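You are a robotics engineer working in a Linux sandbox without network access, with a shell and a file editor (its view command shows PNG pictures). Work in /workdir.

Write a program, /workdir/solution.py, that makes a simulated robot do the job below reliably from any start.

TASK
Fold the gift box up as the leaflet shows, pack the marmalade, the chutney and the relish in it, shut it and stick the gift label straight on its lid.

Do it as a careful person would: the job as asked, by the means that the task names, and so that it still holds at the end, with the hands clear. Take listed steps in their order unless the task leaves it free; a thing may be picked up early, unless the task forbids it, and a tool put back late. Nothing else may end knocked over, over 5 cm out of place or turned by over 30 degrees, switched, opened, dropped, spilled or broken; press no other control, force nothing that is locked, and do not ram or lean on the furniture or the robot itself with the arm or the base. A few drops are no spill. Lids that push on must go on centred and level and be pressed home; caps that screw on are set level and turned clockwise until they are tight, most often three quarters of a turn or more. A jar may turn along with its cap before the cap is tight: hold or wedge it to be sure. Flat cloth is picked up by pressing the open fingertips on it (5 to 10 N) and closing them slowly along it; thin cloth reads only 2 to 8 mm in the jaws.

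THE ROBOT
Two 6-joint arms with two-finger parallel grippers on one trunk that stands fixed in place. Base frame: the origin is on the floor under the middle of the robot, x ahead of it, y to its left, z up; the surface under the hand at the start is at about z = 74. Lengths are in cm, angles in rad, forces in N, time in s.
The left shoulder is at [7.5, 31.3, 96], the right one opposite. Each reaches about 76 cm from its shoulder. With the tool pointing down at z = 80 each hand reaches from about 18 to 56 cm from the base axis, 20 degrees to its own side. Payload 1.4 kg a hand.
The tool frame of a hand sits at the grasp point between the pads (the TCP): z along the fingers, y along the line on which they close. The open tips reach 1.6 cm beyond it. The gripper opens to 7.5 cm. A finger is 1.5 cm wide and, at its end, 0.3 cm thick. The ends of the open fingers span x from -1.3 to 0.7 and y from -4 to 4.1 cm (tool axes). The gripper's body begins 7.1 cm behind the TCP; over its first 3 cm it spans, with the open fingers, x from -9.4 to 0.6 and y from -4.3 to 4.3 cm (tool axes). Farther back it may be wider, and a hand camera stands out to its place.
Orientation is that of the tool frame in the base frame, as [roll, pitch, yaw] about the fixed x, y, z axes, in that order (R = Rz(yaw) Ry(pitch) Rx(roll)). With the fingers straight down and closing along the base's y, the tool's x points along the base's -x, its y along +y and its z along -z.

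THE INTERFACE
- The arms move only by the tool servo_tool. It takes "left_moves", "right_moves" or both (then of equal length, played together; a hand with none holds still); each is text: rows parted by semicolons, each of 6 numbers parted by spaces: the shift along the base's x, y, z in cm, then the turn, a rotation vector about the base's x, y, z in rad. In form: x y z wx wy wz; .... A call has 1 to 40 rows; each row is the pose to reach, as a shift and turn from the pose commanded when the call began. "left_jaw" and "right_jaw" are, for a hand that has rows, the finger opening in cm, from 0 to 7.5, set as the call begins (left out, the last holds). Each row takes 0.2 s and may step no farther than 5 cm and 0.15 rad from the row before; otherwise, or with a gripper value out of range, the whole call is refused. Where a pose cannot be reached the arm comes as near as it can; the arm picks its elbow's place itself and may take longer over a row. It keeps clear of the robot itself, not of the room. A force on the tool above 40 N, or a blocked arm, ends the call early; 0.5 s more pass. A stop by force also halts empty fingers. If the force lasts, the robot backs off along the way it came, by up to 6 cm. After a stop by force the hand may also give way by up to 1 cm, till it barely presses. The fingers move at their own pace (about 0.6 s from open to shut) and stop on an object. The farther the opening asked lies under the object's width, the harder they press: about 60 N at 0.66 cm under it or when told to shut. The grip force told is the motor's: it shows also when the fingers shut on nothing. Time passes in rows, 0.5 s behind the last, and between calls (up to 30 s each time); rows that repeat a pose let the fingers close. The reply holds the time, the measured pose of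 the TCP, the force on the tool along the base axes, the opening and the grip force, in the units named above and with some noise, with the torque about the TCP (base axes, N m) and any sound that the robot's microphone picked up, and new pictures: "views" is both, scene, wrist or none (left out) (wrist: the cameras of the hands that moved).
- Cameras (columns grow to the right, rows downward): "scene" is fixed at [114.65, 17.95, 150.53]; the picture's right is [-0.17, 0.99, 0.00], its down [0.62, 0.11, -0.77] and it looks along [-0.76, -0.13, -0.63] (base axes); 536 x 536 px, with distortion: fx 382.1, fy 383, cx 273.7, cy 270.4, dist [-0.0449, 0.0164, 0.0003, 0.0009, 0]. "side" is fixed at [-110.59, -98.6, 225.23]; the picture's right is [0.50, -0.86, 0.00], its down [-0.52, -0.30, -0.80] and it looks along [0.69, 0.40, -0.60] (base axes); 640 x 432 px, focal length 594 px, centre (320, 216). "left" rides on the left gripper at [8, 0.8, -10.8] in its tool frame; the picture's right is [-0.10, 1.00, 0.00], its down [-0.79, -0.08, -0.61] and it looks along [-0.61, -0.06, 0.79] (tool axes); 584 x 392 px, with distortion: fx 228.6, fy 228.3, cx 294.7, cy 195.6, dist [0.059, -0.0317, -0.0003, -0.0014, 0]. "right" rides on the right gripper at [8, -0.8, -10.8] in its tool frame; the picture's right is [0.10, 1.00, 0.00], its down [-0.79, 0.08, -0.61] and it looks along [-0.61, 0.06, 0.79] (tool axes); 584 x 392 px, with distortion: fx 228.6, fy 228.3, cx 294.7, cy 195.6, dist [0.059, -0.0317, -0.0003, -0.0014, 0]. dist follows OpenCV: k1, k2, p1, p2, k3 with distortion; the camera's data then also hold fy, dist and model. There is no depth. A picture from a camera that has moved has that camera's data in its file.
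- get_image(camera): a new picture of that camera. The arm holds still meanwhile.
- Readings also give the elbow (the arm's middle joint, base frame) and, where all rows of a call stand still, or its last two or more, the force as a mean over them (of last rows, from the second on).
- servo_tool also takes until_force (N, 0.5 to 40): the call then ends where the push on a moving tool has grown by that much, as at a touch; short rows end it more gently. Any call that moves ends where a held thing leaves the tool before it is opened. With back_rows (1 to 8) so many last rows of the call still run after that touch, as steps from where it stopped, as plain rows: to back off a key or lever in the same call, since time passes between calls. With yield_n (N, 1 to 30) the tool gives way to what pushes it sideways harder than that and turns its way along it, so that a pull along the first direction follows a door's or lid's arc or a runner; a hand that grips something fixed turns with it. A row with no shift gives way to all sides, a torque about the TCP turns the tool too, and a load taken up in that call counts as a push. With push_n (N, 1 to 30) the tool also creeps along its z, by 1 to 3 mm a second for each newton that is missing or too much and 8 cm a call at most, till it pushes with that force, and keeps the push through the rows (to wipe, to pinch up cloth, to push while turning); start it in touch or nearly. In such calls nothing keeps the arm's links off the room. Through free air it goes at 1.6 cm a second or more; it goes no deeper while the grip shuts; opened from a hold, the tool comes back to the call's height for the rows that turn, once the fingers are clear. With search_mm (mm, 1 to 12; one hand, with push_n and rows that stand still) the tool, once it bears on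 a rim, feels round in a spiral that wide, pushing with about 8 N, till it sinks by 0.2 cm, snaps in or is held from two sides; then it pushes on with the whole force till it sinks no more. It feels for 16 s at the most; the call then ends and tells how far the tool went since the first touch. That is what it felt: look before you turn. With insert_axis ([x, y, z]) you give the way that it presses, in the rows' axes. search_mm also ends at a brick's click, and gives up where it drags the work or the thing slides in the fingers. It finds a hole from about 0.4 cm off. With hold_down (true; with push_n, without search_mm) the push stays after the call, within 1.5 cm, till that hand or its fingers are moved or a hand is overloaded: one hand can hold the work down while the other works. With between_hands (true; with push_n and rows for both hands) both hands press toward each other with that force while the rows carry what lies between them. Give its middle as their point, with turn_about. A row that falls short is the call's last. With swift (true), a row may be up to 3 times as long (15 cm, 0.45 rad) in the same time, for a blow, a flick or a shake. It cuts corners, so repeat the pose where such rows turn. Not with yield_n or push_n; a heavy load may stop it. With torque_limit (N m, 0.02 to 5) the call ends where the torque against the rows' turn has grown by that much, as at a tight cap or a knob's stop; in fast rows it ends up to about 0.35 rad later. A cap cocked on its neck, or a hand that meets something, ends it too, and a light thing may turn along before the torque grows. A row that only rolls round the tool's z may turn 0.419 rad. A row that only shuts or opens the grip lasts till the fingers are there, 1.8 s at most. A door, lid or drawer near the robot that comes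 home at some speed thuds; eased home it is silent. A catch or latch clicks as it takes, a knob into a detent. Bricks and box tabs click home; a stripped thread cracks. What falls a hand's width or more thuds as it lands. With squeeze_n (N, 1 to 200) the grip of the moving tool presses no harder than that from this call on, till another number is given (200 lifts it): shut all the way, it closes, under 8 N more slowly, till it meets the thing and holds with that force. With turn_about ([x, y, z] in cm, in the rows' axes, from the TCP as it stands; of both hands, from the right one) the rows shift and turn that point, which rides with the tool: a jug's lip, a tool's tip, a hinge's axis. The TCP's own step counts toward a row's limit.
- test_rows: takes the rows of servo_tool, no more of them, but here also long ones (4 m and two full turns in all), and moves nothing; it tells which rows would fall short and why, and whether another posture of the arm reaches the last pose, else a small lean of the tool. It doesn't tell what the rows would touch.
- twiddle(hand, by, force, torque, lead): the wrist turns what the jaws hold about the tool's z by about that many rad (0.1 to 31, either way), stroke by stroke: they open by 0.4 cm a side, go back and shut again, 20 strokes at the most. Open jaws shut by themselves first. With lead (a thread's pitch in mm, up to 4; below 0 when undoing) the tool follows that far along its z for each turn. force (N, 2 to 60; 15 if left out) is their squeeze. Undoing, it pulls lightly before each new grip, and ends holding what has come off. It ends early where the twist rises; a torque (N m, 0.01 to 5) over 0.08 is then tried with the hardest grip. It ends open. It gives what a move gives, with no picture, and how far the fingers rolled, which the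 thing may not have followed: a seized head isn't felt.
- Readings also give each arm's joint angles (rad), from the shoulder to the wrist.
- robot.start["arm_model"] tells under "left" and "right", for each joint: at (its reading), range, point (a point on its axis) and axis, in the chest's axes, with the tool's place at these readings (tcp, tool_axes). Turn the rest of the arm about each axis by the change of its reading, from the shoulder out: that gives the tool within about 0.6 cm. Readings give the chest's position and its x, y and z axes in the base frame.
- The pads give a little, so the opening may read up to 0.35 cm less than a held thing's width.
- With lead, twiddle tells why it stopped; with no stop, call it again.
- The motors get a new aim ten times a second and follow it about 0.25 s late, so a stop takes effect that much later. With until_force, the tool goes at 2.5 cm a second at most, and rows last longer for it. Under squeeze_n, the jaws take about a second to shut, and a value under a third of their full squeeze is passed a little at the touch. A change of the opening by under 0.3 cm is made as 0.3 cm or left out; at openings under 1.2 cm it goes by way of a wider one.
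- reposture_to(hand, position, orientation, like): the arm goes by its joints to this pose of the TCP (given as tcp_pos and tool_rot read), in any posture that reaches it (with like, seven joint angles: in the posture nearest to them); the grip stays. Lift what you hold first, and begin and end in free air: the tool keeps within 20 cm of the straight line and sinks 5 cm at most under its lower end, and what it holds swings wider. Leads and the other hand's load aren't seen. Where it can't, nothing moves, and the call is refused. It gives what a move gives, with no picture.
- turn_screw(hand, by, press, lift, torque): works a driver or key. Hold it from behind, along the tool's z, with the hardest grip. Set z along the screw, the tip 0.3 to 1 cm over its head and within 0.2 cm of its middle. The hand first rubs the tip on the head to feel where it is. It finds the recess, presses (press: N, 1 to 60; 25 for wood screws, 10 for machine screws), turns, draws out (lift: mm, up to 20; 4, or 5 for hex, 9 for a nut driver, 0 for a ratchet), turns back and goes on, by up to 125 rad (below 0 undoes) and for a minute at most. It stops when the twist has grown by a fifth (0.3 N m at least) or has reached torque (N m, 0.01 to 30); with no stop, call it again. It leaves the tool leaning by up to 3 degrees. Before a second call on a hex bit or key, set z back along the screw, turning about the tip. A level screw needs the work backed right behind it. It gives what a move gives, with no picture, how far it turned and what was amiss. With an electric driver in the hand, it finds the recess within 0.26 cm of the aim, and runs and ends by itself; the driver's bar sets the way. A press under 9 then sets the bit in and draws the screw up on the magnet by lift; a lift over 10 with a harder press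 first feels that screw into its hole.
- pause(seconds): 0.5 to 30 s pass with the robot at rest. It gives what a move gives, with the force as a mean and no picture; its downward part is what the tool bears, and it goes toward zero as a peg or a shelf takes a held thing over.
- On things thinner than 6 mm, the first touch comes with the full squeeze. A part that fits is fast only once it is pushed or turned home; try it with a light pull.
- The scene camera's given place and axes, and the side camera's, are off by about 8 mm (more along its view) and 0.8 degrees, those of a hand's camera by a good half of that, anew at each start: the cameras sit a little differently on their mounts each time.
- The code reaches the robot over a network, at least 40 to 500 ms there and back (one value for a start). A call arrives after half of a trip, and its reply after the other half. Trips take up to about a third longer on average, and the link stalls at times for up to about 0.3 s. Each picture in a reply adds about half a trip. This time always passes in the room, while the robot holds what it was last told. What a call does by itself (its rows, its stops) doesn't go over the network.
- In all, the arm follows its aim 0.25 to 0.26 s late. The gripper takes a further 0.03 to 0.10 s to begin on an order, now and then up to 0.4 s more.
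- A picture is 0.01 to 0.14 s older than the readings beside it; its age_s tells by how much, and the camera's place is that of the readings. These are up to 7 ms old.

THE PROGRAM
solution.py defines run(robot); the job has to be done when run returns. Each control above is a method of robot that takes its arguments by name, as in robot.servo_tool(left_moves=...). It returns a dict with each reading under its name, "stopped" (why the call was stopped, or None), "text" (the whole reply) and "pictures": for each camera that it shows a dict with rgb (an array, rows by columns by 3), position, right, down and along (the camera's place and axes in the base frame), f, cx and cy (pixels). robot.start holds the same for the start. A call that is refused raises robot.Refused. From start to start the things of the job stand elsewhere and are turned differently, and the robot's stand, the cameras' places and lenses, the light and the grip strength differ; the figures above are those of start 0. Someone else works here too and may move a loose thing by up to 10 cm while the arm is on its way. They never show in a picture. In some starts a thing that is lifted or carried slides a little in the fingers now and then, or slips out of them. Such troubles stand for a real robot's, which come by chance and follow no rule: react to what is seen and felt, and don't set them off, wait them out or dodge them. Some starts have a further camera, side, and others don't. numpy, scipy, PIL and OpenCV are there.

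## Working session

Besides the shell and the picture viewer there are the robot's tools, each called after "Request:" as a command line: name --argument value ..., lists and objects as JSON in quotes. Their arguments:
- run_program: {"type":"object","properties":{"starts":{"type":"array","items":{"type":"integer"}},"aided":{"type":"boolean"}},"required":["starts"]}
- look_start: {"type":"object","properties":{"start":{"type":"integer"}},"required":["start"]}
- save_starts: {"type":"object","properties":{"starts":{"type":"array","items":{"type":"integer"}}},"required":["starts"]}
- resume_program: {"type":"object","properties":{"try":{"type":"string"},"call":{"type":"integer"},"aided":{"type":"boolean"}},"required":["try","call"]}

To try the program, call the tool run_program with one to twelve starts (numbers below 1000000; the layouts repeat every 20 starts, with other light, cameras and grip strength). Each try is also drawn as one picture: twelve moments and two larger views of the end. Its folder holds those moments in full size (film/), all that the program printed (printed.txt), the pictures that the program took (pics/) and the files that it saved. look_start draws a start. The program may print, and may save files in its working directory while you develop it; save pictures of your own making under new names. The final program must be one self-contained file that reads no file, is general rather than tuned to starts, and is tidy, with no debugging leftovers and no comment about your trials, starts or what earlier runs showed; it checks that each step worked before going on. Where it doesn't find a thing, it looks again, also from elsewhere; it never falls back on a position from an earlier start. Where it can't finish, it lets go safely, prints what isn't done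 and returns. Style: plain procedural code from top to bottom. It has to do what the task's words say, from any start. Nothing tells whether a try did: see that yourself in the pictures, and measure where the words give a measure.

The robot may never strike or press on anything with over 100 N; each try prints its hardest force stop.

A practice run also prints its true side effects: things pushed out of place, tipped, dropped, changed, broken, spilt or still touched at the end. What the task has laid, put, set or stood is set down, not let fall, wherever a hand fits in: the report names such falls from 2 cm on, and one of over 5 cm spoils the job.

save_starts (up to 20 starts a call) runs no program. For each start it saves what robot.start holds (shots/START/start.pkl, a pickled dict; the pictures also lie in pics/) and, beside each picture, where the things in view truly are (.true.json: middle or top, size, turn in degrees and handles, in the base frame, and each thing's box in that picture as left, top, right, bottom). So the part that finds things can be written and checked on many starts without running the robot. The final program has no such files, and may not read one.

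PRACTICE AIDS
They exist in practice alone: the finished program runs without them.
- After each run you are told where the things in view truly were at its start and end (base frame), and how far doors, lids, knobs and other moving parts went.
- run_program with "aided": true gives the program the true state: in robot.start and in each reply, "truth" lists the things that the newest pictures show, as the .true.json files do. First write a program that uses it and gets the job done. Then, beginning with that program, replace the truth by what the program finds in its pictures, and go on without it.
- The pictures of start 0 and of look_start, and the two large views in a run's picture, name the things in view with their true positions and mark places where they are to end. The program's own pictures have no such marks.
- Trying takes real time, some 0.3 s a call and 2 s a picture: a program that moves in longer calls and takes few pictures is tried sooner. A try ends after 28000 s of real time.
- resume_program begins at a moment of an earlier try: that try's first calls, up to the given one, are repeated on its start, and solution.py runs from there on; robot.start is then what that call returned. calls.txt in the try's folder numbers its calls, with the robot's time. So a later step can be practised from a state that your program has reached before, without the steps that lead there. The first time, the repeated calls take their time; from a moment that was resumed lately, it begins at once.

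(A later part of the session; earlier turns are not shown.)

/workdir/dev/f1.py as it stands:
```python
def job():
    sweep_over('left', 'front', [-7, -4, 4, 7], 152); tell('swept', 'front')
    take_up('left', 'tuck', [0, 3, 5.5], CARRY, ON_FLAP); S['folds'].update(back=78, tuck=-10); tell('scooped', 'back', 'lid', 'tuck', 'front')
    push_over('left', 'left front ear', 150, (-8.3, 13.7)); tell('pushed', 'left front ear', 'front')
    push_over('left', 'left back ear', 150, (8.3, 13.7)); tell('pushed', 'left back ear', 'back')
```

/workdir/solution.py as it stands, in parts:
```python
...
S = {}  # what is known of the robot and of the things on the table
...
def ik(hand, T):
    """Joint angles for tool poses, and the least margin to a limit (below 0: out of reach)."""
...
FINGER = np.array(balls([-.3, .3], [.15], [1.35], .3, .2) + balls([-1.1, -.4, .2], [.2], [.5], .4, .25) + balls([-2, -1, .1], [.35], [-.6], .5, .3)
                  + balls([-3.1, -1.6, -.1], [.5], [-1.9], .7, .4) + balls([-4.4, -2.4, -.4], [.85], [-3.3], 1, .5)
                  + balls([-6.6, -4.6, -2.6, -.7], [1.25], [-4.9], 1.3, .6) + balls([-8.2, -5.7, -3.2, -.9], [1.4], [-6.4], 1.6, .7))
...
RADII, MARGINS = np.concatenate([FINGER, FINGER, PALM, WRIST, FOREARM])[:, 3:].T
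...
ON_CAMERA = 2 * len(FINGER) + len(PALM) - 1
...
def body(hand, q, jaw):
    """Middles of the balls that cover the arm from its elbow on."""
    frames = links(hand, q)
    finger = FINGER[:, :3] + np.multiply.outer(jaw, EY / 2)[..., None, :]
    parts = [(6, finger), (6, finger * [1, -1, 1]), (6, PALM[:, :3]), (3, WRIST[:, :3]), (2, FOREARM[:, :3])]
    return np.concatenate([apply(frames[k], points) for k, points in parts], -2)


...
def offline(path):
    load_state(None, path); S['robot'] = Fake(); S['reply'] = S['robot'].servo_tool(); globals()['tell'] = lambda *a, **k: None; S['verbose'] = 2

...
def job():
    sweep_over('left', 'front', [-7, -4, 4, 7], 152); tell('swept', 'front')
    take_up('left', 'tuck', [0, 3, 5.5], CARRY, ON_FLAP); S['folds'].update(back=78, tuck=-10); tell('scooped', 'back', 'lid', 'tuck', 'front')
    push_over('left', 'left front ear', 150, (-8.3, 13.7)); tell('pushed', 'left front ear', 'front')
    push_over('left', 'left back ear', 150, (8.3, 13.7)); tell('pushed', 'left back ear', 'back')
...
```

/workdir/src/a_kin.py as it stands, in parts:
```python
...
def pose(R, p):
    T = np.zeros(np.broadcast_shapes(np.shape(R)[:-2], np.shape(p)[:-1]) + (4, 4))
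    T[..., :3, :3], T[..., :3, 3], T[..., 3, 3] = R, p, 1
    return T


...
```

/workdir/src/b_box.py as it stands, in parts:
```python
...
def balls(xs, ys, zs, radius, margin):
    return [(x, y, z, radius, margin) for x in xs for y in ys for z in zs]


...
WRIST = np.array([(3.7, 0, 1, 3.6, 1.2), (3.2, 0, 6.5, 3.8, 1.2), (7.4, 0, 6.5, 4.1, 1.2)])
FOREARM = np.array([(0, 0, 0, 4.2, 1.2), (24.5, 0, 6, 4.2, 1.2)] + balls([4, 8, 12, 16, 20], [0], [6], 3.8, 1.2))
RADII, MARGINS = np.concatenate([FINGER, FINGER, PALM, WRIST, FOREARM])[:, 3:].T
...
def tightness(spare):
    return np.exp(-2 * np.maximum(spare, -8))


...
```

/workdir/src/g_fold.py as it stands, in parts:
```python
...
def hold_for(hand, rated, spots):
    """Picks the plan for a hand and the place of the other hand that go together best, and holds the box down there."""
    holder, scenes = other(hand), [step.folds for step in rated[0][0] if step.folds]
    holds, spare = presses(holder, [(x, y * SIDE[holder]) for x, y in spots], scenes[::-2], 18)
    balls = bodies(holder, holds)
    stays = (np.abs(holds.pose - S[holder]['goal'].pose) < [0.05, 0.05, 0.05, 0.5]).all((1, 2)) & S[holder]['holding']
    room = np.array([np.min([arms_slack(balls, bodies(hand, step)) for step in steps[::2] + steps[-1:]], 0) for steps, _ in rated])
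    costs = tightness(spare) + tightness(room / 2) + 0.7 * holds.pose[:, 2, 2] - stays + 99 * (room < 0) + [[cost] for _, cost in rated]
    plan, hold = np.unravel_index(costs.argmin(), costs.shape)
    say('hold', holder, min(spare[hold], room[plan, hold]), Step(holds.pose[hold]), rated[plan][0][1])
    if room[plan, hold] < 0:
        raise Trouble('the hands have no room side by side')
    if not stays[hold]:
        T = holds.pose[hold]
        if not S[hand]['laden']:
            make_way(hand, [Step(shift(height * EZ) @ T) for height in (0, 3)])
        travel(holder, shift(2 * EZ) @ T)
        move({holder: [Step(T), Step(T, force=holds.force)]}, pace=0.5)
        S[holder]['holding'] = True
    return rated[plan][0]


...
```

```bash
cd /workdir; cat dev/kin.py dev/vis.py dev/cal.py; sed -n 1,60p dev/ctl.py
```

```text
import numpy as np
import cv2
from scipy.spatial.transform import Rotation as Rot
from scipy.optimize import least_squares

np.set_printoptions(precision=2, suppress=True, linewidth=160)
SIDE = {'left': 1, 'right': -1}
D = np.pi / 180

def rotvec(v): return cv2.Rodrigues(np.asarray(v, float))[0]
def logrot(R): return Rot.from_matrix(R).as_rotvec()
def rpy(a): return Rot.from_euler('xyz', a).as_matrix()
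def rx(a): return rotvec([a, 0, 0])
def ry(a): return rotvec([0, a, 0])
def rz(a): return rotvec([0, 0, a])
def unit(v): return np.asarray(v, float) / np.linalg.norm(v)
def wrap(a): return (a + np.pi) % (2 * np.pi) - np.pi
def pose(R, p):
    T = np.eye(4); T[:3, :3] = R; T[:3, 3] = p; return T
def inv(T): return pose(T[:3, :3].T, -T[:3, :3].T @ T[:3, 3])
def apply(T, p): return np.asarray(p, float) @ T[:3, :3].T + T[:3, 3]

DOWN = np.diag([-1., 1., -1.])
Q_LO = np.array([-2.583, -1.536, 0.035, -1.536, 0.035, -2.059])
Q_HI = np.array([3.019, 2.059, 3.054, 1.536, 3.107, 2.059])

def links(hand, q):
    """Frames of the six joints and of the tool; each joint turns about AXES[j] in its frame."""
    s = SIDE[hand]
    T1 = pose(rz(-s * q[0]), [6, 30 * s, 96])
    T2 = T1 @ pose(ry(q[1]), [2, 0, 0])
    T3 = T2 @ pose(ry(q[2] - np.pi / 2), [0, 0, 26.4])
    T4 = T3 @ pose(ry(q[3]), [24.5, 0, 6])
    T5 = T4 @ pose(rz(s * (q[4] - np.pi / 2)), [7.4, 0, 0])
    T6 = T5 @ pose(rx(-s * q[5]), [0, 0, 0])
    return [T1, T2, T3, T4, T5, T6, T6 @ pose(ry(np.pi / 2), [16.63, 0, -4.4])]

def fk(hand, q): return links(hand, q)[-1]

def jac(hand, q):
    s = SIDE[hand]; L = links(hand, q); J = np.zeros((6, 6))
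    for j, a in enumerate([(0, 0, -s), (0, 1, 0), (0, 1, 0), (0, 1, 0), (0, 0, s), (-s, 0, 0)]):
        w = L[j][:3, :3] @ a
        J[:3, j] = np.cross(w, L[6][:3, 3] - L[j][:3, 3]); J[3:, j] = w
    return J

def ik(hand, T):
    """Joint angles for a tool pose, and the least margin to a limit (below 0: out of reach)."""
    s = SIDE[hand]
    W = apply(T, [-4.4, 0, -16.63]) - [6, 30 * s, 96]
    yaw = np.arctan2(W[1], W[0])
    R = rz(-yaw) @ T[:3, :3] @ ry(-np.pi / 2)
    pitch = np.arctan2(-R[2, 0], R[0, 0])
    if pitch < -np.pi / 2: pitch += 2 * np.pi
    side = np.arcsin(np.clip(R[1, 0], -1, 1))
    M = rz(-side) @ ry(-pitch) @ R
    roll = np.arctan2(M[2, 1], M[1, 1])
    r = np.hypot(W[0], W[1]) - 2 - 7.4 * np.cos(pitch); h = W[2] + 7.4 * np.sin(pitch)
    a, b, d = 26.4, np.hypot(24.5, 6), np.hypot(r, h)
    bend = np.arccos(np.clip((d * d - a * a - b * b) / (2 * a * b), -1, 1))
    q2 = np.arctan2(r, h) - np.arctan2(b * np.sin(bend), a + b * np.cos(bend))
    q3 = bend + np.arctan2(6, 24.5)
    q = np.array([-s * yaw, q2, q3, pitch - q2 - q3 + np.pi / 2, np.pi / 2 + s * side, -s * roll])
    margin = min((q - Q_LO).min(), (Q_HI - q).min(), (a + b - d) / 10)
    return q, margin

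def joints(r, hand): return np.delete(np.array(r[hand + '_joint angles']), 2)
def read_pose(r, hand): return pose(rpy(r[hand + '_tool_rot']), r[hand + '_tcp_pos'])
def cam_pose(p): return pose(np.array([p['right'], p['down'], p['along']]).T, p['position'])
def cam_k(p): return np.array([[p['f'], 0, p['cx']], [0, p.get('fy', p['f']), p['cy']], [0, 0, 1.]]), np.array(p.get('dist', np.zeros(5)), float)
def project(p, C, X):
    K, dist = cam_k(p)
    c = apply(inv(C), np.reshape(X, (-1, 3)))
    z = np.maximum(c[:, 2], 1e-3)
    x, y = c[:, 0] / z, c[:, 1] / z
    r2 = np.minimum(x * x + y * y, 2.6)
    k = 1 + dist[0] * r2 + dist[1] * r2 ** 2 + dist[4] * r2 ** 3
    u = x * k + 2 * dist[2] * x * y + dist[3] * (r2 + 2 * x * x)
    v = y * k + dist[2] * (r2 + 2 * y * y) + 2 * dist[3] * x * y
    return np.c_[K[0, 0] * u + K[0, 2], K[1, 1] * v + K[1, 2]]
def rays(p, C, uv):
    K, dist = cam_k(p)
    n = cv2.undistortPointsIter(np.reshape(uv, (-1, 1, 2)).astype(float), K, dist, None, None, (3, 30, 1e-8))[:, 0]
    return np.c_[n, np.ones(len(n))] @ C[:3, :3].T
def on_plane(p, C, uv, z):
    d = rays(p, C, uv)
    return C[:3, 3] + d * ((z - C[2, 3]) / d[:, 2:3])
CARD = 0.28
HALF = [(-11.1, 0), (-11.4, .7), (-12.1, 1.0), (-12.1, 9.5), (-11.9, 9.5), (-11.78, 12.1), (-10.27, 14.67), (-6.5, 14.67), (-6.1, 14.25), (-5.77, 14.25),
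        (-5.77, 16.33), (-5.39, 16.33), (-5.39, 17), (-5.09, 23.2), (5.09, 23.2), (5.39, 17), (5.39, 16.33), (5.77, 16.33), (5.77, 14.25), (6.1, 14.25), (6.5, 14.67), (10.27, 14.67),
        (11.78, 12.1), (11.9, 9.5), (12.13, 9.5), (12.4, 8.72), (12.85, 10.45), (13.9, 11.93), (15.4, 13.15), (17.1, 14.25), (20.42, 14.25), (22.4, 8.72), (23.13, 8.72),
        (23.13, 8.25), (26.9, 8.25), (27.9, 7.98), (28.63, 7.25), (28.9, 6.25), (28.9, 0)]
OUTLINE = np.array(HALF + [(x, -y) for x, y in HALF[-2:0:-1]])

def edge_samples(poly, gap=0.6, least=1.2, trim=0.35):
    """Points along a polygon's longer edges, with outward normals and edge numbers."""
    P, N, I = [], [], []
    turn = np.sign(np.sum(poly[:, 0] * np.roll(poly[:, 1], -1) - poly[:, 1] * np.roll(poly[:, 0], -1)))
    for i, (a, b) in enumerate(zip(poly, np.roll(poly, -1, 0))):
        L = np.linalg.norm(b - a)
        if L < least: continue
        t = (b - a) / L
        for s in np.linspace(trim, L - trim, max(2, int(L / gap))):
            P.append(a + s * t); N.append(turn * np.array([t[1], -t[0]])); I.append(i)
    return np.array(P), np.array(N), np.array(I)

def redness(rgb):
    f = cv2.GaussianBlur(rgb.astype(np.float32), (0, 0), 0.6)
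    return (f[..., 0] - f[..., 1]) / (f[..., 0] + f[..., 1] + 25), f

def sample(im, uv):
    uv = uv.astype(np.float32)
    return cv2.remap(im, uv[..., 0] - .5, uv[..., 1] - .5, cv2.INTER_LINEAR, borderMode=cv2.BORDER_REPLICATE)

def red_mask(rgb):
    red, f = redness(rgb)
    return (red > 0.36) & (f[..., 1] - f[..., 2] < 0.16 * (f[..., 0] - f[..., 2]) + 4)

def nudge(T, x): return T @ pose(rotvec(x[3:]), x[:3])

def blank_edges(p, C, reach):
    """Where the flat blank's outline shows in a picture, for a camera at C in the blank's frame."""
    P, N, I = edge_samples(OUTLINE)
    keep = ~((np.abs(P[:, 1]) > 23) & (np.abs(np.abs(P[:, 0]) - 3) < 1.4))
    P, N, I = P[keep], N[keep], I[keep]
    facing = ((C[:2, 3] - P) * N).sum(1) > 0
    X = np.c_[P, np.where(facing, 0, CARD)]
    uv = project(p, C, X)
    t = project(p, C, X + 0.1 * np.c_[-N[:, 1], N[:, 0], 0 * facing]) - uv
    n = np.c_[t[:, 1], -t[:, 0]] / (np.linalg.norm(t, axis=1)[:, None] + 1e-9)
    n *= np.sign(((project(p, C, X + 0.1 * np.c_[N, 0 * facing]) - uv) * n).sum(1))[:, None]
    red, f = redness(p['rgb'])
    s = np.arange(-reach - 4, reach + 4.01, 0.5)
    line = uv[:, None] + s[None, :, None] * n[:, None]
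    r, g = sample(red, line), sample(f[..., 1], line)
    k = np.arange(8, len(s) - 8)
    inner, outer = (r[:, k - 6] + r[:, k - 8]) / 2, (r[:, k + 6] + r[:, k + 8]) / 2
    score = (r[:, k - 2] - r[:, k + 2]) * (inner > 0.36) * (outer < 0.3) * (g[:, k + 6] > g[:, k - 6] + 20) * (outer > 0.02) * (1 - 0.3 * np.abs(s[k]) / reach)
    best = k[score.argmax(1)]
    rows = np.arange(len(P))[:, None]
    w = sample((p['rgb'][..., 1].astype(np.float32) / 255) ** 2.2, line)[rows, best[:, None] + np.arange(-6, 7)]
    lo, hi = w[:, :2].mean(1), w[:, -2:].mean(1)
    frac = np.clip((w - lo[:, None]) / (hi - lo + 1e-6)[:, None], -0.3, 1.3)
    at = s[best] + 0.5 * (6.8 - frac.sum(1))
    found = uv + at[:, None] * n
    h, wd = red.shape
    ok = (score.max(1) > 0.08) & (found > 5).all(1) & (found < [wd - 5, h - 5]).all(1) & (apply(inv(C), X)[:, 2] > 3)
    return X[ok], found[ok], n[ok], I[ok], N[ok]

def fit_camera(p, C, reaches=(16, 10, 5, 3, 2)):
    for reach in reaches:
        X, uv, n, I, N = blank_edges(p, C, reach)
        if len(X) < 25: return None
        def miss(x): return np.r_[((project(p, nudge(C, x), X) - uv) * n).sum(1), x[:3] / 3, x[3:] / 0.15]
        sol = least_squares(miss, np.zeros(6), loss='cauchy', f_scale=reach / 4)
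        C = nudge(C, sol.x)
    return C, (X, uv, n, I, N), sol.fun[:-6]

def coarse_blank(views, yaws=np.arange(-75, 76, 3), xr=(5, 80), yr=(-65, 55), s=2):
    """Best match of the outline to the red seen on the table in (picture, camera pose) pairs."""
    xs, ys = np.arange(xr[0] - 32, xr[1] + 32, 1 / s), np.arange(yr[0] - 32, yr[1] + 32, 1 / s)
    X, Y = np.meshgrid(xs, ys, indexing='ij')
    pts = np.c_[X.ravel(), Y.ravel(), np.full(X.size, 74.2)]
    vote = np.zeros(X.shape, np.float32)
    for p, C in views:
        uv = project(p, C, pts).reshape(X.shape + (2,))
        h, w = p['rgb'].shape[:2]
        c = apply(inv(C), pts).reshape(X.shape + (3,))
        seen = (uv > 0).all(2) & (uv < [w, h]).all(2) & (c[..., 2] > 0.55 * np.hypot(c[..., 0], c[..., 1]))
        red, f = redness(p['rgb'])
        m = red_mask(p['rgb'])
        v = np.where(m, 1.0, np.where((red > 0.03) & (f[..., 1] > 70), -1.0, -0.1)).astype(np.float32)
        vote += sample(v, uv) * seen
    best = (-1e9,)
    for yaw in yaws:
        o = OUTLINE @ rz(yaw * D)[:2, :2].T
        t = np.zeros((64 * s + 1,) * 2, np.uint8)
        cv2.fillPoly(t, [np.round((o[:, ::-1] + 32) * s * 16).astype(np.int32)], 1, shift=4)
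        t = (t - 0.5 * (cv2.dilate(t, np.ones((3 * s + 1,) * 2, np.uint8)) - t)).astype(np.float32)
        m = cv2.matchTemplate(vote, t, cv2.TM_CCORR)
        i, j = np.unravel_index(m.argmax(), m.shape)
        if m[i, j] > best[0]: best = (m[i, j], pose(rz(yaw * D), [xs[i] + 32, ys[j] + 32, 74]))
    return best[1], best[0] / s / s
def view_pose(hand, eye, target, roll):
    """Tool pose whose camera, at eye, sees target above the fingers, with the last joint near roll."""
    d = unit(np.asarray(target, float) - eye)
    m = unit([-0.36, 0, 0.93])
    Rt = np.array([np.cross([0, 1, 0], m), [0, 1, 0], m]).T
    best = (0.5, None)
    for a in np.arange(-180, 180, 12) * D:
        x = unit(np.cross(np.cross(d, [np.cos(a), np.sin(a), 0]), d))
        R = np.array([x, np.cross(d, x), d]).T @ Rt.T
        T = pose(R, eye - R @ [8, 0, -10.8])
        q, margin = ik(hand, T)
        if margin > 0.12 and abs(q[5] - roll) < best[0]: best = (abs(q[5] - roll), T)
    return best[1]

def pose_weight(p, C, edges):
    X, uv, n = edges[:3]
    def miss(C): return ((project(p, C, X) - uv) * n).sum(1)
    J = np.array([(miss(nudge(C, e * 1e-4)) - miss(C)) / 1e-4 for e in np.eye(6)]).T
    cov = np.linalg.inv(J.T @ J + 1e-6 * np.eye(6)) * 0.6 ** 2 + np.diag([0.04 ** 2] * 3 + [0.0015 ** 2] * 3)
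    return np.linalg.cholesky(np.linalg.inv(cov)).T

def sight_blank(p, C, guess, spread=8):
    """The camera's pose in the frame of the flat blank, which lies near guess."""
    yaw = logrot(guess[:3, :3])[2] / D
    B, area = coarse_blank([(p, C)], yaw + np.arange(-12, 13, 2), guess[0, 3] + np.array([-spread, spread]), guess[1, 3] + np.array([-spread, spread]))
    fit = fit_camera(p, inv(B) @ C)
    if fit is None or len(fit[2]) < 70 or np.percentile(np.abs(fit[2]), 80) > 0.7: return None
    return fit[0], pose_weight(p, *fit[:2])

def solve_arms(sights, guess):
    """Joint offsets, camera mounts and the blank's pose from the hand cameras' sights of the blank."""
    hands = list(SIDE)
    loads = [gravity(h, q) for h, q, C, W in sights]
    def unpack(x):
        return guess @ pose(rz(x[2]), [x[0], x[1], 0]), {h: (x[3 + 13 * i:9 + 13 * i], nudge(S[h]['mount0'], x[9 + 13 * i:15 + 13 * i]), FLEX * (1 + x[15 + 13 * i])) for i, h in enumerate(hands)}
    def miss(x):
        B, arms = unpack(x)
        out = []
        for (h, q, C, W), load in zip(sights, loads):
            offset, mount, flex = arms[h]
            d = inv(B @ C) @ fk(h, q + offset + flex * load) @ mount
            out.append(W @ np.r_[d[:3, 3], logrot(d[:3, :3])])
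        return np.r_[np.concatenate(out), x[3:] / np.tile(np.r_[[1.5 * D] * 3, [3 * D] * 3, .3, .3, .6, [0.35 * D] * 3, 0.4], 2)]
    sol = least_squares(miss, np.zeros(29), loss='soft_l1')
    B, arms = unpack(sol.x)
    for h in hands:
        S[h]['offset'], S[h]['mount'], S[h]['flex'] = arms[h]
        S[h]['goal'] = fk(h, S[h]['want'] + bend(h, S[h]['want']))
    print('calibration', np.sqrt(np.mean(sol.fun ** 2)), len(sights), B[:2, 3], logrot(B[:3, :3])[2] / D, sol.x[3:9] / D, sol.x[9:12], sol.x[16:22] / D, sol.x[22:25], sol.x[[15, 28]])
    return B

def swing(hand, T):
    """Poses along the straight line in the joints from the present goal to T."""
    a, b = ik(hand, S[hand]['goal'])[0], ik(hand, T)[0]
    return [fk(hand, a + (b - a) * t) for t in np.linspace(0, 1, 7)[1:]]

def parked(hand): return pose(tool(0), [30, 36 * SIDE[hand], 98])

def calibrate():
    p = S['robot'].start['pictures']['scene']
    B, area = coarse_blank([(p, cam_pose(p))])
    sights = []
    for h in SIDE:
        S[h]['mount0'] = S[h]['mount']
        anchor(h, pose(tool(0), S[h]['goal'][:3, 3] + [0, 0, 1]))
    move(left=swing('left', parked('left')), right=swing('right', parked('right')), free=True, left_jaw=0, right_jaw=0)
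    target = apply(B, [4, 0, 0])
    for h in SIDE:
        s = SIDE[h]
        for dx, dy, z, roll in [(0, 22, 100, -1.2), (-6, 12, 108, -0.6), (6, 8, 102, 0.3), (-8, 16, 98, 0.6), (-4, 4, 104, 1.5), (4, 18, 104, 1.2), (8, 24, 96, -1.6)]:
            for more in (0, 4, 8, 12):
                eye = np.array([max(target[0] + dx - more / 2, 24), target[1] + s * (dy + more), z])
                T = view_pose(h, eye, target, roll)
                if T is not None: break
            if T is None: continue
            p = move(**{h: swing(h, T)}, free=True, views='wrist')['pictures'][h]
            got = sight_blank(p, camera(h), B)
            if got: sights.append((h, motor_angles(h), *got))
        move(**{h: swing(h, parked(h))}, free=True)
    S['box'] = solve_arms(sights, B)
TABLE = 74.0
AXES = {h: [(0, 0, -s), (0, 1, 0), (0, 1, 0), (0, 1, 0), (0, 0, s), (-s, 0, 0)] for h, s in SIDE.items()}
MASSES = [(1, 1.24, [0, 0, 13.2]), (2, 0.85, [12.2, 0, 5.4]), (3, 0.46, [5.8, 0, 3]), (4, 0.35, [3.5, 0, 0]), (5, 0.75, [9, 0, 0])]
FLEX = np.array([0, 0.09, 0.06, 0.45, 0.3, 0]) * D
DRAG = np.array([0.35, 1.15, 1.05, 0.85, 0.95, 0.87]) * D
STIFF = np.array([80., 80, 80, 10, 10, 10]) * 100
TIP = np.array([0, 0, 1.6])
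S = {}

class Trouble(Exception): pass

def other(hand): return 'left' if hand == 'right' else 'right'

def gravity(hand, q):
    L = links(hand, q); t = np.zeros(6)
    for k, m, c in MASSES:
        P = apply(L[k], c)
        for j in range(1, k + 1):
            w, d = L[j][:3, :3] @ AXES[hand][j], P - L[j][:3, 3]
            t[j] += 0.0981 * m * (d[0] * w[1] - d[1] * w[0])
    return t

def bend(hand, q): return S[hand]['offset'] + S[hand]['flex'] * gravity(hand, q)
def motor_angles(hand): return joints(S['reply'], hand)
def where(hand):
    q = motor_angles(hand)
    return fk(hand, q + bend(hand, q))
def tip(hand): return apply(where(hand), TIP)
def at_tip(R, p, point=TIP): return pose(R, np.asarray(p, float) - R @ point)

def drag(hand, q):
    d = S[hand]['drag'].copy()
    d[1] *= 0.28 + 0.1 * abs(gravity(hand, q)[1])
    return d

def begin(robot):
    S.update(robot=robot, reply=robot.start, log=[])
    for h in SIDE:
        q = motor_angles(h)
        S[h] = dict(offset=np.zeros(6), flex=FLEX.copy(), mount=inv(read_pose(robot.start, h)) @ cam_pose(robot.start['pictures'][h]),
                    drag=DRAG.copy(), bias=np.zeros(6), way=np.zeros(6), want=q, aim=read_pose(robot.start, h), jaw=7.5, force=np.zeros(3), point=TIP)
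        S[h]['goal'] = where(h)

def record(r, **kw):
    e = {k: v for k, v in r.items() if k != 'pictures'}
    e['pictures'] = {c: dict(p) for c, p in r.get('pictures', {}).items()}
    e['args'] = kw; e['arm'] = {h: {k: np.copy(v) for k, v in S[h].items()} for h in SIDE}; e['box'] = S.get('box')
    S['log'].append(e)

def anchor(hand, T=None):
    """Gives the arm an absolute aim, so that later rows start from a known pose."""
    A = S[hand]
    q = motor_angles(hand)
    if T is not None:
        q = ik(hand, T)[0]; q = q - bend(hand, q)
    T = fk(hand, q)
    r = S['robot'].reposture_to(hand=hand, position=T[:3, 3].tolist(), orientation=Rot.from_matrix(T[:3, :3]).as_euler('xyz').tolist(), like=np.insert(q, 2, 0).tolist())
    S['reply'] = r
    A.update(aim=T, want=q, way=np.zeros(6), goal=fk(hand, q + bend(hand, q)))
    record(r, anchor=hand)
```

```bash
cd /workdir; cat dev/tools.py dev/mont.py; ls runs | tail -8; ls runs/049_start9 runs/049_start9/*/ | head -60; cat runs/049_start9/printed.txt
```

```text
import json, glob, pickle, sys
import numpy as np, cv2
from PIL import Image
sys.path.insert(0,'/workdir/dev')
from kin import *
from mont import mont
def truth(i):
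    T={}
    for f in glob.glob(f'/workdir/shots/{i}/pics/*.true.json'):
        for t in json.load(open(f))['things']: T[t['name']]=t
    return T
def box_truth(T):
    if isinstance(T,list): T={t['name']:t for t in T}
    b=T['gift box']; return pose(rz((b['yaw']+90)*D),[b['centre'][0],b['centre'][1],74.0])
def start(i): return pickle.load(open(f'/workdir/shots/{i}/start.pkl','rb'))
def log(run): return pickle.load(open(glob.glob(f'/workdir/runs/{run}*/log.pkl')[0],'rb'))
def rectify(p,C,z=0.3,s=24,xr=(-15,32),yr=(-26,26)):
    xs=np.arange(xr[1],xr[0],-1/s); ys=np.arange(yr[1],yr[0],-1/s)
    X,Y=np.meshgrid(xs,ys,indexing='ij')
    uv=project(p,C,np.c_[X.ravel(),Y.ravel(),np.full(X.size,z)]).astype(np.float32).reshape(X.shape+(2,))
    return cv2.remap(p['rgb'],uv[...,0]-.5,uv[...,1]-.5,cv2.INTER_CUBIC)
exec(open('/workdir/dev/vis.py').read())
def scene_cam(i):
    s=start(i);p=s['pictures']['scene'];B=box_truth(truth(i))
    B0,sc=coarse_blank([(p,cam_pose(p))])
    C,E,res=fit_camera(p,inv(B0)@cam_pose(p),(6,4,3,2))
    return s,p,B@C
def wire(im,p,C,pts,k=1,col=(0,255,0),closed=True):
    pts=np.array(pts,float)
    if closed: pts=np.r_[pts,pts[:1]]
    P=np.concatenate([np.linspace(a,b,8) for a,b in zip(pts,pts[1:])])
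    uv=project(p,C,P)*k-.5
    cv2.polylines(im,[np.round(uv*16).astype(np.int32)],False,col,1,cv2.LINE_AA,4)
def cuboid(im,p,C,lo,hi,T=np.eye(4),k=1,col=(0,255,0)):
    for z in (lo[2],hi[2]): wire(im,p,C,apply(T,[[lo[0],lo[1],z],[hi[0],lo[1],z],[hi[0],hi[1],z],[lo[0],hi[1],z]]),k,col)
    for x in (lo[0],hi[0]):
        for y in (lo[1],hi[1]): wire(im,p,C,apply(T,[[x,y,lo[2]],[x,y,hi[2]]]),k,col,False)
def big(p,k): return cv2.resize(p['rgb'],None,fx=k,fy=k,interpolation=cv2.INTER_CUBIC)
def tri(obs):
    A=np.zeros((3,3));b=np.zeros(3)
    for p,C,uv in obs:
        d=unit(rays(p,C,np.array(uv,float))[0]);P=np.eye(3)-np.outer(d,d);A+=P;b+=P@C[:3,3]
    return np.linalg.solve(A,b)
exec(open('/workdir/dev/ctl.py').read())
def ltip(e,h,point=TIP):
    A=e['arm'][h]; q=joints(e,h); return apply(inv(e['box'])@fk(h,q+A['offset']+A['flex']*gravity(h,q)),point)
def lwhere(e,h):
    A=e['arm'][h]; q=joints(e,h); return fk(h,q+A['offset']+A['flex']*gravity(h,q))
exec(open('/workdir/dev/col.py').read())
import sys
from PIL import Image, ImageDraw
def mont(files, out, cols=3, scale=1.0, crop=None):
    ims=[Image.open(f).convert('RGB') if isinstance(f,str) else Image.fromarray(f) for f in files]
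    if crop: ims=[i.crop(crop) for i in ims]
    ims=[i.resize((int(i.size[0]*scale),int(i.size[1]*scale)),Image.LANCZOS) for i in ims]
    w=max(i.size[0] for i in ims);h=max(i.size[1] for i in ims)
    W=Image.new('RGB',(w*min(cols,len(ims)),h*((len(ims)+cols-1)//cols)))
    for k,i in enumerate(ims):
        W.paste(i,((k%cols)*w,(k//cols)*h))
        t=files[k].split('/')[-1] if isinstance(files[k],str) else str(k)
        d=ImageDraw.Draw(W); d.rectangle([(k%cols)*w,(k//cols)*h,(k%cols)*w+7*len(t),(k//cols)*h+12],fill='black'); d.text(((k%cols)*w+2,(k//cols)*h),t,fill='yellow')
    W.save(out)
if __name__=='__main__':
    mont(sys.argv[3:],'v/a.png',int(sys.argv[1]),float(sys.argv[2]))
042_start9
043_start9
044_start9
045_start9
046_start9
047_start9
048_start9
049_start9
runs/049_start9:
c75.pkl
calls.txt
film
film.png
pics
printed.txt
solution.py

runs/049_start9/film/:
00_64s.png
01_84s.png
02_96s.png
03_110s.png
04_128s.png
05_146s.png
06_154s.png
07_172s.png
08_193s.png
09_203s.png
10_224s.png
11_235s.png

runs/049_start9/pics/:
093_scene.json
093_scene.png
102_scene.json
102_scene.png
104_scene.json
104_scene.png
73 top lag 3.9 front=86(15) box 0.0 0.0 0
75 swept front=46(82) box 0.4 0.3 -3
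!! 76 left hand out of reach, approached as far as the arm can: row 4 (row 4: the arm would meet the other arm; short by 2.3 cm and 0.035 rad)
TROUBLE a move ended early: out of reach
```

View /workdir/start0/pics/000_scene.png

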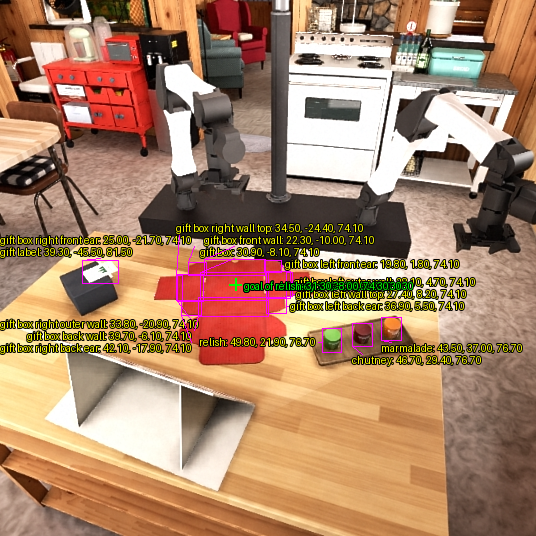

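```bash
cd /workdir; tail -14 runs/049_start9/calls.txt | cut -c1-150; python3 dev/mont.py 3 1.0 runs/049_start9/pics/102_scene.png runs/049_start9/pics/104_scene.png runs/049_start9/film/11_235s.png
```

```text
65 193.0 s servo_tool
66 193.0 s get_image
67 203.3 s servo_tool
68 206.0 s servo_tool
69 207.8 s servo_tool
70 213.1 s servo_tool
71 221.7 s servo_tool
72 223.8 s servo_tool
73 223.9 s get_image
74 227.1 s servo_tool
75 227.1 s get_image
76 233.9 s servo_tool
77 234.6 s reposture_to
78 235.4 s reposture_to
```

View /workdir/v/a.png

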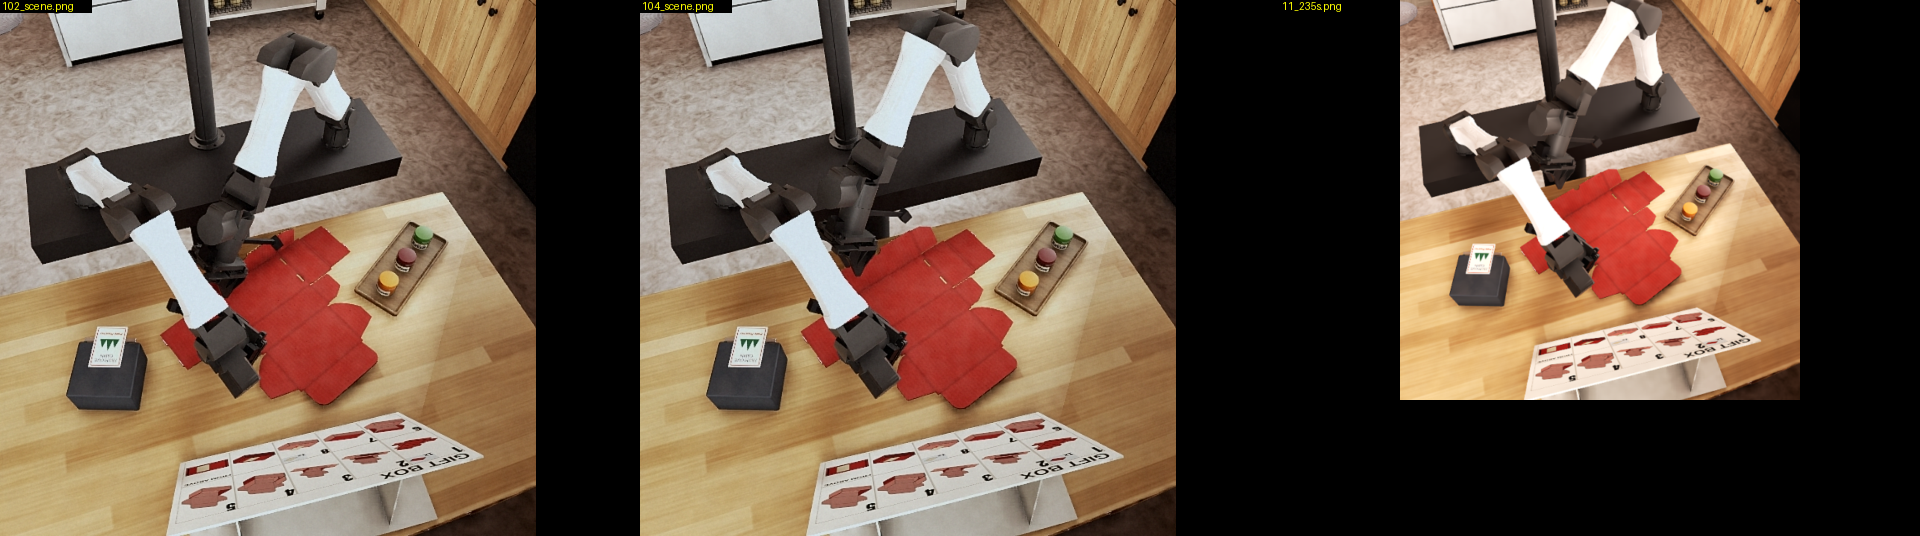

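```bash
cd /workdir; cat > /tmp/a.py <<'E'
import solution as s, numpy as np
from solution import *
offline('048_start9/c66')
orig=s.send
def spy(aims,**o):
    if 'left' in aims and S['right']['holding']:
        R=body('right',ik('right',S['right']['aim'])[0],0)
        for T in aims['left'][::4]:
            L=body('left',ik('left',T)[0],3.5)
            d=np.linalg.norm(L[:,None]-R,axis=-1)-RADII[:,None]-RADII
            d2=np.linalg.norm(L[:,None]-S['right']['body'][0],axis=-1)-RADII[:,None]-RADII
            print('%.1f'%d.min(),np.unravel_index(d.argmin(),d.shape)[0],np.unravel_index(d.argmin(),d.shape)[1],'%.1f'%d2.min(),end=' | ')
        print()
    orig(aims,**o)
s.send=spy
try: s.job()
except Trouble as e: print(e)
print(len(FINGER)*2,ON_CAMERA,len(RADII))
E
time PYTHONPATH=. python3 /tmp/a.py
```

```text
Traceback (most recent call last):
  File "/tmp/a.py", line 1, in <module>
    import solution as s, numpy as np
  File "/workdir/solution.py", line 7, in <module>
    import cv2
ModuleNotFoundError: No module named 'cv2'

real	0m0.042s
user	0m0.037s
sys	0m0.004s
```

```bash
cd /workdir; echo $PYTHONPATH; time python3 - < /tmp/a.py
```

```text
  fold the front l 0.67 (-10.9 -4.0 0.6 z+1-0-9 x+0+9+0) (-3.5 -4.0 4.4 z+0+0-9 x+0+9+0) (-3.3 -4.0 4.4 z+0+0-9 x+0+9+0)
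  hold r 0.56 (3.0 -8.1 0.4 z-2+6-7 x-9-2+1) (-10.9 -7.5 1.0 z+2-5-7 x+1+8-5)
12.4 40 65 10.8 | 
11.2 40 68 10.0 | 6.3 40 72 7.0 | 5.2 18 70 6.2 | 7.5 18 67 8.1 | 4.8 18 67 5.4 | 4.3 66 67 5.6 | 
5.2 66 67 7.0 | 5.7 66 67 7.5 | 5.0 66 67 6.9 | 4.2 66 67 6.2 | 3.5 66 67 5.1 | 3.1 66 67 4.6 | 3.3 66 67 4.8 | 3.8 66 67 4.9 | 4.5 66 67 4.1 | 4.4 66 70 3.7 | 4.2 66 70 2.8 | 3.9 0 55 2.0 | 
4.5 66 70 3.0 | 4.5 66 69 4.4 | 3.6 66 67 5.3 | 3.3 66 67 4.1 | 
  raise the tuck l 0.91 (27.4 5.0 0.8 z-0-5-8 x-0+8-5) (23.1 5.0 3.9 z-0-5-8 x-0+8-5) (7.5 5.0 21.3 z-1-5-8 x-0+8-5)
  hold r 0.56 (3.0 -8.1 0.4 z-2+6-7 x-9-2+1) (27.4 5.0 0.8 z-0-5-8 x-0+8-5)
3.8 66 67 4.1 | 4.3 40 67 4.8 | 5.6 40 67 5.6 | 3.8 40 70 5.0 | 6.1 40 72 6.2 | 11.4 40 68 10.2 | 16.7 40 65 15.8 | 
16.7 40 65 15.8 | 
16.6 40 65 15.7 | 16.5 40 65 15.3 | 16.1 40 65 15.1 | 15.3 40 65 13.0 | 15.3 40 65 13.3 | 15.5 40 65 13.6 | 15.6 40 65 13.5 | 15.0 22 46 12.6 | 14.5 22 46 12.0 | 
14.1 24 46 11.5 | 14.7 24 46 12.1 | 
14.7 24 46 12.2 | 
15.4 40 65 12.8 | 
  grip 0
  hold r 0.66 (-0.0 -21.5 0.3 z-0-1-9 x-8+3+0) (22.1 5.0 9.9 z-0-5-8 x-0+8-5)
20.4 40 65 20.8 | 21.0 40 65 21.2 | 21.2 40 65 20.9 | 21.4 40 65 20.7 | 21.2 40 68 20.6 | 20.2 40 72 19.7 | 19.2 40 72 19.4 | 18.5 40 71 18.9 | 18.2 40 71 18.9 | 18.3 40 70 19.1 | 18.5 18 71 19.3 | 18.9 18 71 19.5 | 18.6 66 67 19.1 | 18.7 66 67 19.5 | 18.7 18 71 19.5 | 18.4 18 71 19.2 | 18.3 40 71 19.1 | 18.6 40 71 19.0 | 19.5 40 71 19.6 | 
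19.5 40 71 19.6 | 
19.6 40 72 19.7 | 22.3 40 71 22.3 | 
  push 1 l 0.60 (-4.4 12.2 3.1 z-0-4-8 x-5-7+3) (-0.4 8.7 4.3 z+3-3-8 x-7-6-1) (-2.9 3.7 3.8 z+2-3-8 x-9-2-1)
  hold r 0.63 (0.0 -13.0 0.3 z+1+2-9 x-6+7+1) (-3.2 12.2 3.5 z+2-3-8 x-5-7+1)
21.6 40 71 21.3 | 22.3 40 71 20.7 | 23.5 36 72 20.5 | 23.7 23 63 20.6 | 23.6 23 63 20.8 | 23.5 23 63 21.0 | 23.6 23 63 21.4 | 19.1 23 63 17.9 | 18.9 23 63 18.9 | 20.0 63 63 18.9 | 18.1 63 63 16.9 | 
18.1 63 63 16.9 | 
18.3 63 63 17.2 | 16.5 63 63 15.2 | 15.3 63 63 13.8 | 12.9 63 63 12.0 | 11.3 63 63 10.6 | 10.7 63 63 10.7 | 10.8 39 63 10.1 | 
10.7 39 63 10.0 | 10.7 63 63 10.2 | 13.2 63 63 12.3 | 
  push 0 l 0.60 (6.9 13.5 2.4 z+0-7-5 x-7+3-4) (2.2 10.5 3.4 z+2-7-6 x-1+6-7) (3.7 6.0 3.1 z+2-4-8 x+3+8-4)
  hold r 0.63 (0.0 -13.0 0.3 z+1+2-9 x-6+7+1) (5.7 13.5 2.7 z+0-7-5 x-7+3-4)
14.4 63 63 13.5 | 
15.7 63 63 14.6 | 20.6 23 63 18.9 | 20.7 23 63 19.8 | 21.7 23 63 20.7 | 24.0 23 63 22.5 | 27.3 23 63 25.4 | 28.2 22 63 26.2 | 27.1 23 63 25.4 | 27.9 23 63 26.8 | 27.1 23 63 26.6 | 26.1 22 55 26.2 | 
25.8 23 63 25.8 | 23.6 23 63 23.8 | 23.1 23 63 23.6 | 21.6 36 63 20.4 | 18.1 40 63 16.7 | 18.1 36 63 16.6 | 15.8 40 63 14.5 | 13.0 40 63 12.0 | 11.4 40 63 10.5 | 
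11.3 40 63 10.2 | 14.7 40 63 13.6 | 17.5 40 63 16.2 | 18.5 40 63 17.3 | 
44 63 74
real	0m19.468s
user	0m21.192s
sys	0m0.832s
```

```bash
cd /workdir; python3 - <<'E'
import re
p='src/b_box.py'; s=open(p).read()
s=s.replace("""FOREARM = np.array([(0, 0, 0, 4.2, 1.2), (24.5, 0, 6, 4.2, 1.2)] + balls([4, 8, 12, 16, 20], [0], [6], 3.8, 1.2))""",
"""FOREARM = np.array([(0, 0, 0, 6.5, 1.2), (4.5, 0, 5, 5.2, 1.2), (24.5, 0, 6, 4.5, 1.2)] + balls([8, 12, 16, 20], [0], [6], 3.8, 1.2))""")
open(p,'w').write(s)
p='src/g_fold.py'; s=open(p).read()
s=s.replace("tightness(room / 2) + 0.7 * holds.pose[:, 2, 2] - stays","3 * tightness(room / 5) + 0.7 * holds.pose[:, 2, 2] - stays")
open(p,'w').write(s)
E
sed -i 's/\[-7, -4, 4, 7\]/[3, 5, 7]/' dev/f1.py; ./go dev/f1.py 048_start9/c66 off
```

```text
  fold the front l 0.67 (-10.9 -3.0 0.6 z+1-0-9 x+0+9+0) (-3.5 -3.0 4.4 z+0+0-9 x+0+9+0) (-3.3 -3.0 4.4 z+0+0-9 x+0+9+0)
  hold r 0.56 (3.0 -8.1 0.4 z+2+6-7 x-9+3+0) (-11.0 -5.5 0.9 z+1-5-7 x+1+8-5)
  raise the tuck l 0.91 (27.4 5.0 0.8 z-0-5-8 x-0+8-5) (23.1 5.0 3.9 z-0-5-8 x-0+8-5) (7.5 5.0 21.3 z-1-5-8 x-0+8-5)
  hold r 0.56 (3.0 -8.1 0.4 z+2+6-7 x-9+3+0) (27.4 5.0 0.8 z-0-5-8 x-0+8-5)
  grip 0
  hold r 0.66 (-0.0 -21.5 0.3 z-0-1-9 x-8+3+0) (22.1 5.0 9.9 z-0-5-8 x-0+8-5)
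  push 1 l 0.60 (-4.4 12.2 3.1 z-0-4-8 x-5-7+3) (-0.4 8.7 4.3 z+3-3-8 x-7-6-1) (-2.9 3.7 3.8 z+2-3-8 x-9-2-1)
  hold r 0.57 (0.1 -12.9 0.4 z+3+3-8 x-8+3-2) (-3.2 12.2 3.5 z+2-3-8 x-5-7+1)
  push 0 l 0.60 (6.9 13.5 2.4 z+0-7-5 x-7+3-4) (2.2 10.5 3.4 z+2-7-6 x-1+6-7) (3.7 6.0 3.1 z+2-4-8 x+3+8-4)
  hold r 0.57 (0.1 -12.9 0.4 z+3+3-8 x-8+3-2) (5.7 13.5 2.7 z+0-7-5 x-7+3-4)
```

```bash
cd /workdir; sed -i 's/\[3, 5, 7\]/[-3, -5, -7, 3]/' dev/f1.py; ./go dev/f1.py 048_start9/c66 off | head -2
```

```text
  fold the front l 0.67 (-10.9 -3.0 0.6 z+1-0-9 x+0+9+0) (-3.5 -3.0 4.4 z+0+0-9 x+0+9+0) (-3.3 -3.0 4.4 z+0+0-9 x+0+9+0)
  hold r 0.56 (3.0 -8.1 0.4 z+2+6-7 x-9+3+0) (-10.9 3.0 0.6 z+1-0-9 x+0+9+0)
```

Request:
resume_program --try "048_start9" --call 66 --aided true

```text
start 9: the program ran to its end; ended at 225 s after 9 calls; force stops 0; side effects: jam box is still touched; picture: runs/050_start9/film.png
truly, at the start (base frame, cm): gift box middle [35.3, 2.1, 74.1], turned -79.0 degrees; marmalade middle [43.5, 27.5, 76.7], turned 24.0 degrees; gift box inside top [35.7, 2.2, 74.3], turned -79.0 degrees; chutney middle [39.0, 34.4, 76.7], turned 33.0 degrees; relish middle [34.5, 41.2, 76.7], turned 42.0 degrees; gift label middle [41.8, -32.0, 81.5], turned -110.0 degrees; gift box front wall middle [26.6, 0.3, 74.1], turned to 0.0 degrees (shut 90.0, open 0.0); gift box right front ear middle [29.1, -11.4, 74.1], turned to -0.0 degrees (shut 90.0, open 0.0); gift box right outer wall middle [37.9, -10.8, 74.1], turned to -0.0 degrees (shut 90.0, open 0.0); gift box left front ear middle [24.3, 12.1, 74.1], turned to -0.0 degrees (shut 90.0, open 0.0); gift box right wall top middle [38.6, -14.3, 74.1], turned to 0.0 degrees (shut 90.0,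 open 0.0); gift box left inner wall middle [31.3, 21.9, 74.1], turned to 0.0 degrees (shut 90.0, open 0.0); gift box left outer wall middle [32.7, 14.9, 74.1], turned to -0.0 degrees (shut 90.0, open 0.0); gift box back wall middle [44.0, 3.8, 74.1], turned to -0.0 degrees (shut 90.0, open 0.0); gift box left wall top middle [32.0, 18.4, 74.1], turned to 0.0 degrees (shut 90.0, open 0.0); gift box right inner wall middle [39.3, -17.7, 74.1], turned to 0.0 degrees (shut 90.0, open 0.0)
truly, at the end (base frame, cm): gift box middle [37.9, 2.7, 74.1], turned -85.0 degrees; marmalade middle [46.0, 28.8, 76.7], turned 31.0 degrees; gift box inside top [38.3, 2.7, 74.3], turned -85.0 degrees; chutney middle [40.7, 35.1, 76.7], turned 41.0 degrees; relish middle [35.4, 41.3, 76.7], turned 50.0 degrees; gift label middle [41.8, -32.0, 81.5], turned -110.0 degrees; gift box right outer wall middle [39.0, -10.4, 74.2], turned to 0.0 degrees (shut 90.0, open 0.0); gift box right back ear middle [47.6, -8.6, 74.2], turned to 0.1 degrees (shut 90.0, open 0.0); gift box front wall middle [29.3, 2.0, 75.4], turned to 22.1 degrees (shut 90.0, open 0.0); gift box right wall top middle [39.2, -14.0, 74.2], turned to -0.1 degrees (shut 90.0, open 0.0); gift box right inner wall middle [39.5, -17.5, 74.2], turned to 0.1 degrees (shut 90.0, open 0.0); gift box right front ear middle [30.4, -10.0, 75.3], turned to 0.0 degrees (shut 90.0, open 0.0); gift box back wall middle [46.8, 3.4, 74.2], turned to 0.0 degrees (shut 90.0, open 0.0); gift box left front ear middle [28.4, 13.9, 75.3], turned to 0.0 degrees (shut 90.0, open 0.0); gift box right lid wing middle [56.4, -7.0, 74.2], turned to 0.0 degrees (shut 90.0, open 0.0); gift box lid middle [55.5, 4.1, 74.2], turned to -0.0 degrees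 (shut 90.0, open 0.0)
truly, parts that move: gift box front wall turns from 90 (shut) to 0 (open) degrees: 0 at the start, 0 to 48.7 on the way, 22.1 at the end; gift box right front ear turns from 90 (shut) to 0 (open) degrees: -0 at the start, -0 to -0 on the way, 0 at the end; gift box right outer wall turns from 90 (shut) to 0 (open) degrees: -0 at the start, -0 to -0 on the way, 0 at the end; gift box left front ear turns from 90 (shut) to 0 (open) degrees: -0 at the start, -0 to -0 on the way, 0 at the end; gift box right wall top turns from 90 (shut) to 0 (open) degrees: 0 at the start, -0.1 to 0 on the way, -0.1 at the end; gift box left inner wall turns from 90 (shut) to 0 (open) degrees: 0 at the start, 0 to 0 on the way, 0 at the end; gift box left outer wall turns from 90 (shut) to 0 (open) degrees: -0 at the start, -0 to -0 on the way, 0 at the end; gift box back wall turns from 90 (shut) to 0 (open) degrees: -0 at the start, -0 to -0 on the way, 0 at the end
73 top lag 5.6 front=30(15) box 3.5 0.5 -16
75 swept front=22(82) box 3.5 0.5 -16
  raise the tuck l -9.00
  tight: step 0 of 23 limit[0.3 1.5 0.2 1.6 1.5 2. ]#0 -27.63
TROUBLE the left hand has no room to raise the tuck
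```

```bash
cd /workdir; tail -10 runs/050_start9/calls.txt | tr '\n' ';'; ls runs/050_start9/pics/*.png runs/050_start9/film; python3 dev/mont.py 3 1.0 $(ls runs/050_start9/pics/*.png | tail -3)
```

```text
66 193.0 s get_image;67 202.3 s servo_tool;68 205.1 s servo_tool;69 206.8 s servo_tool;70 210.8 s servo_tool;71 219.4 s servo_tool;72 221.8 s servo_tool;73 221.8 s get_image;74 225.0 s servo_tool;75 225.1 s get_image;runs/050_start9/pics/094_scene.png
runs/050_start9/pics/103_scene.png
runs/050_start9/pics/105_scene.png

runs/050_start9/film:
00_193s.png
01_193s.png
02_193s.png
03_205s.png
04_205s.png
05_219s.png
06_219s.png
07_222s.png
08_222s.png
09_225s.png
10_225s.png
11_225s.png
```

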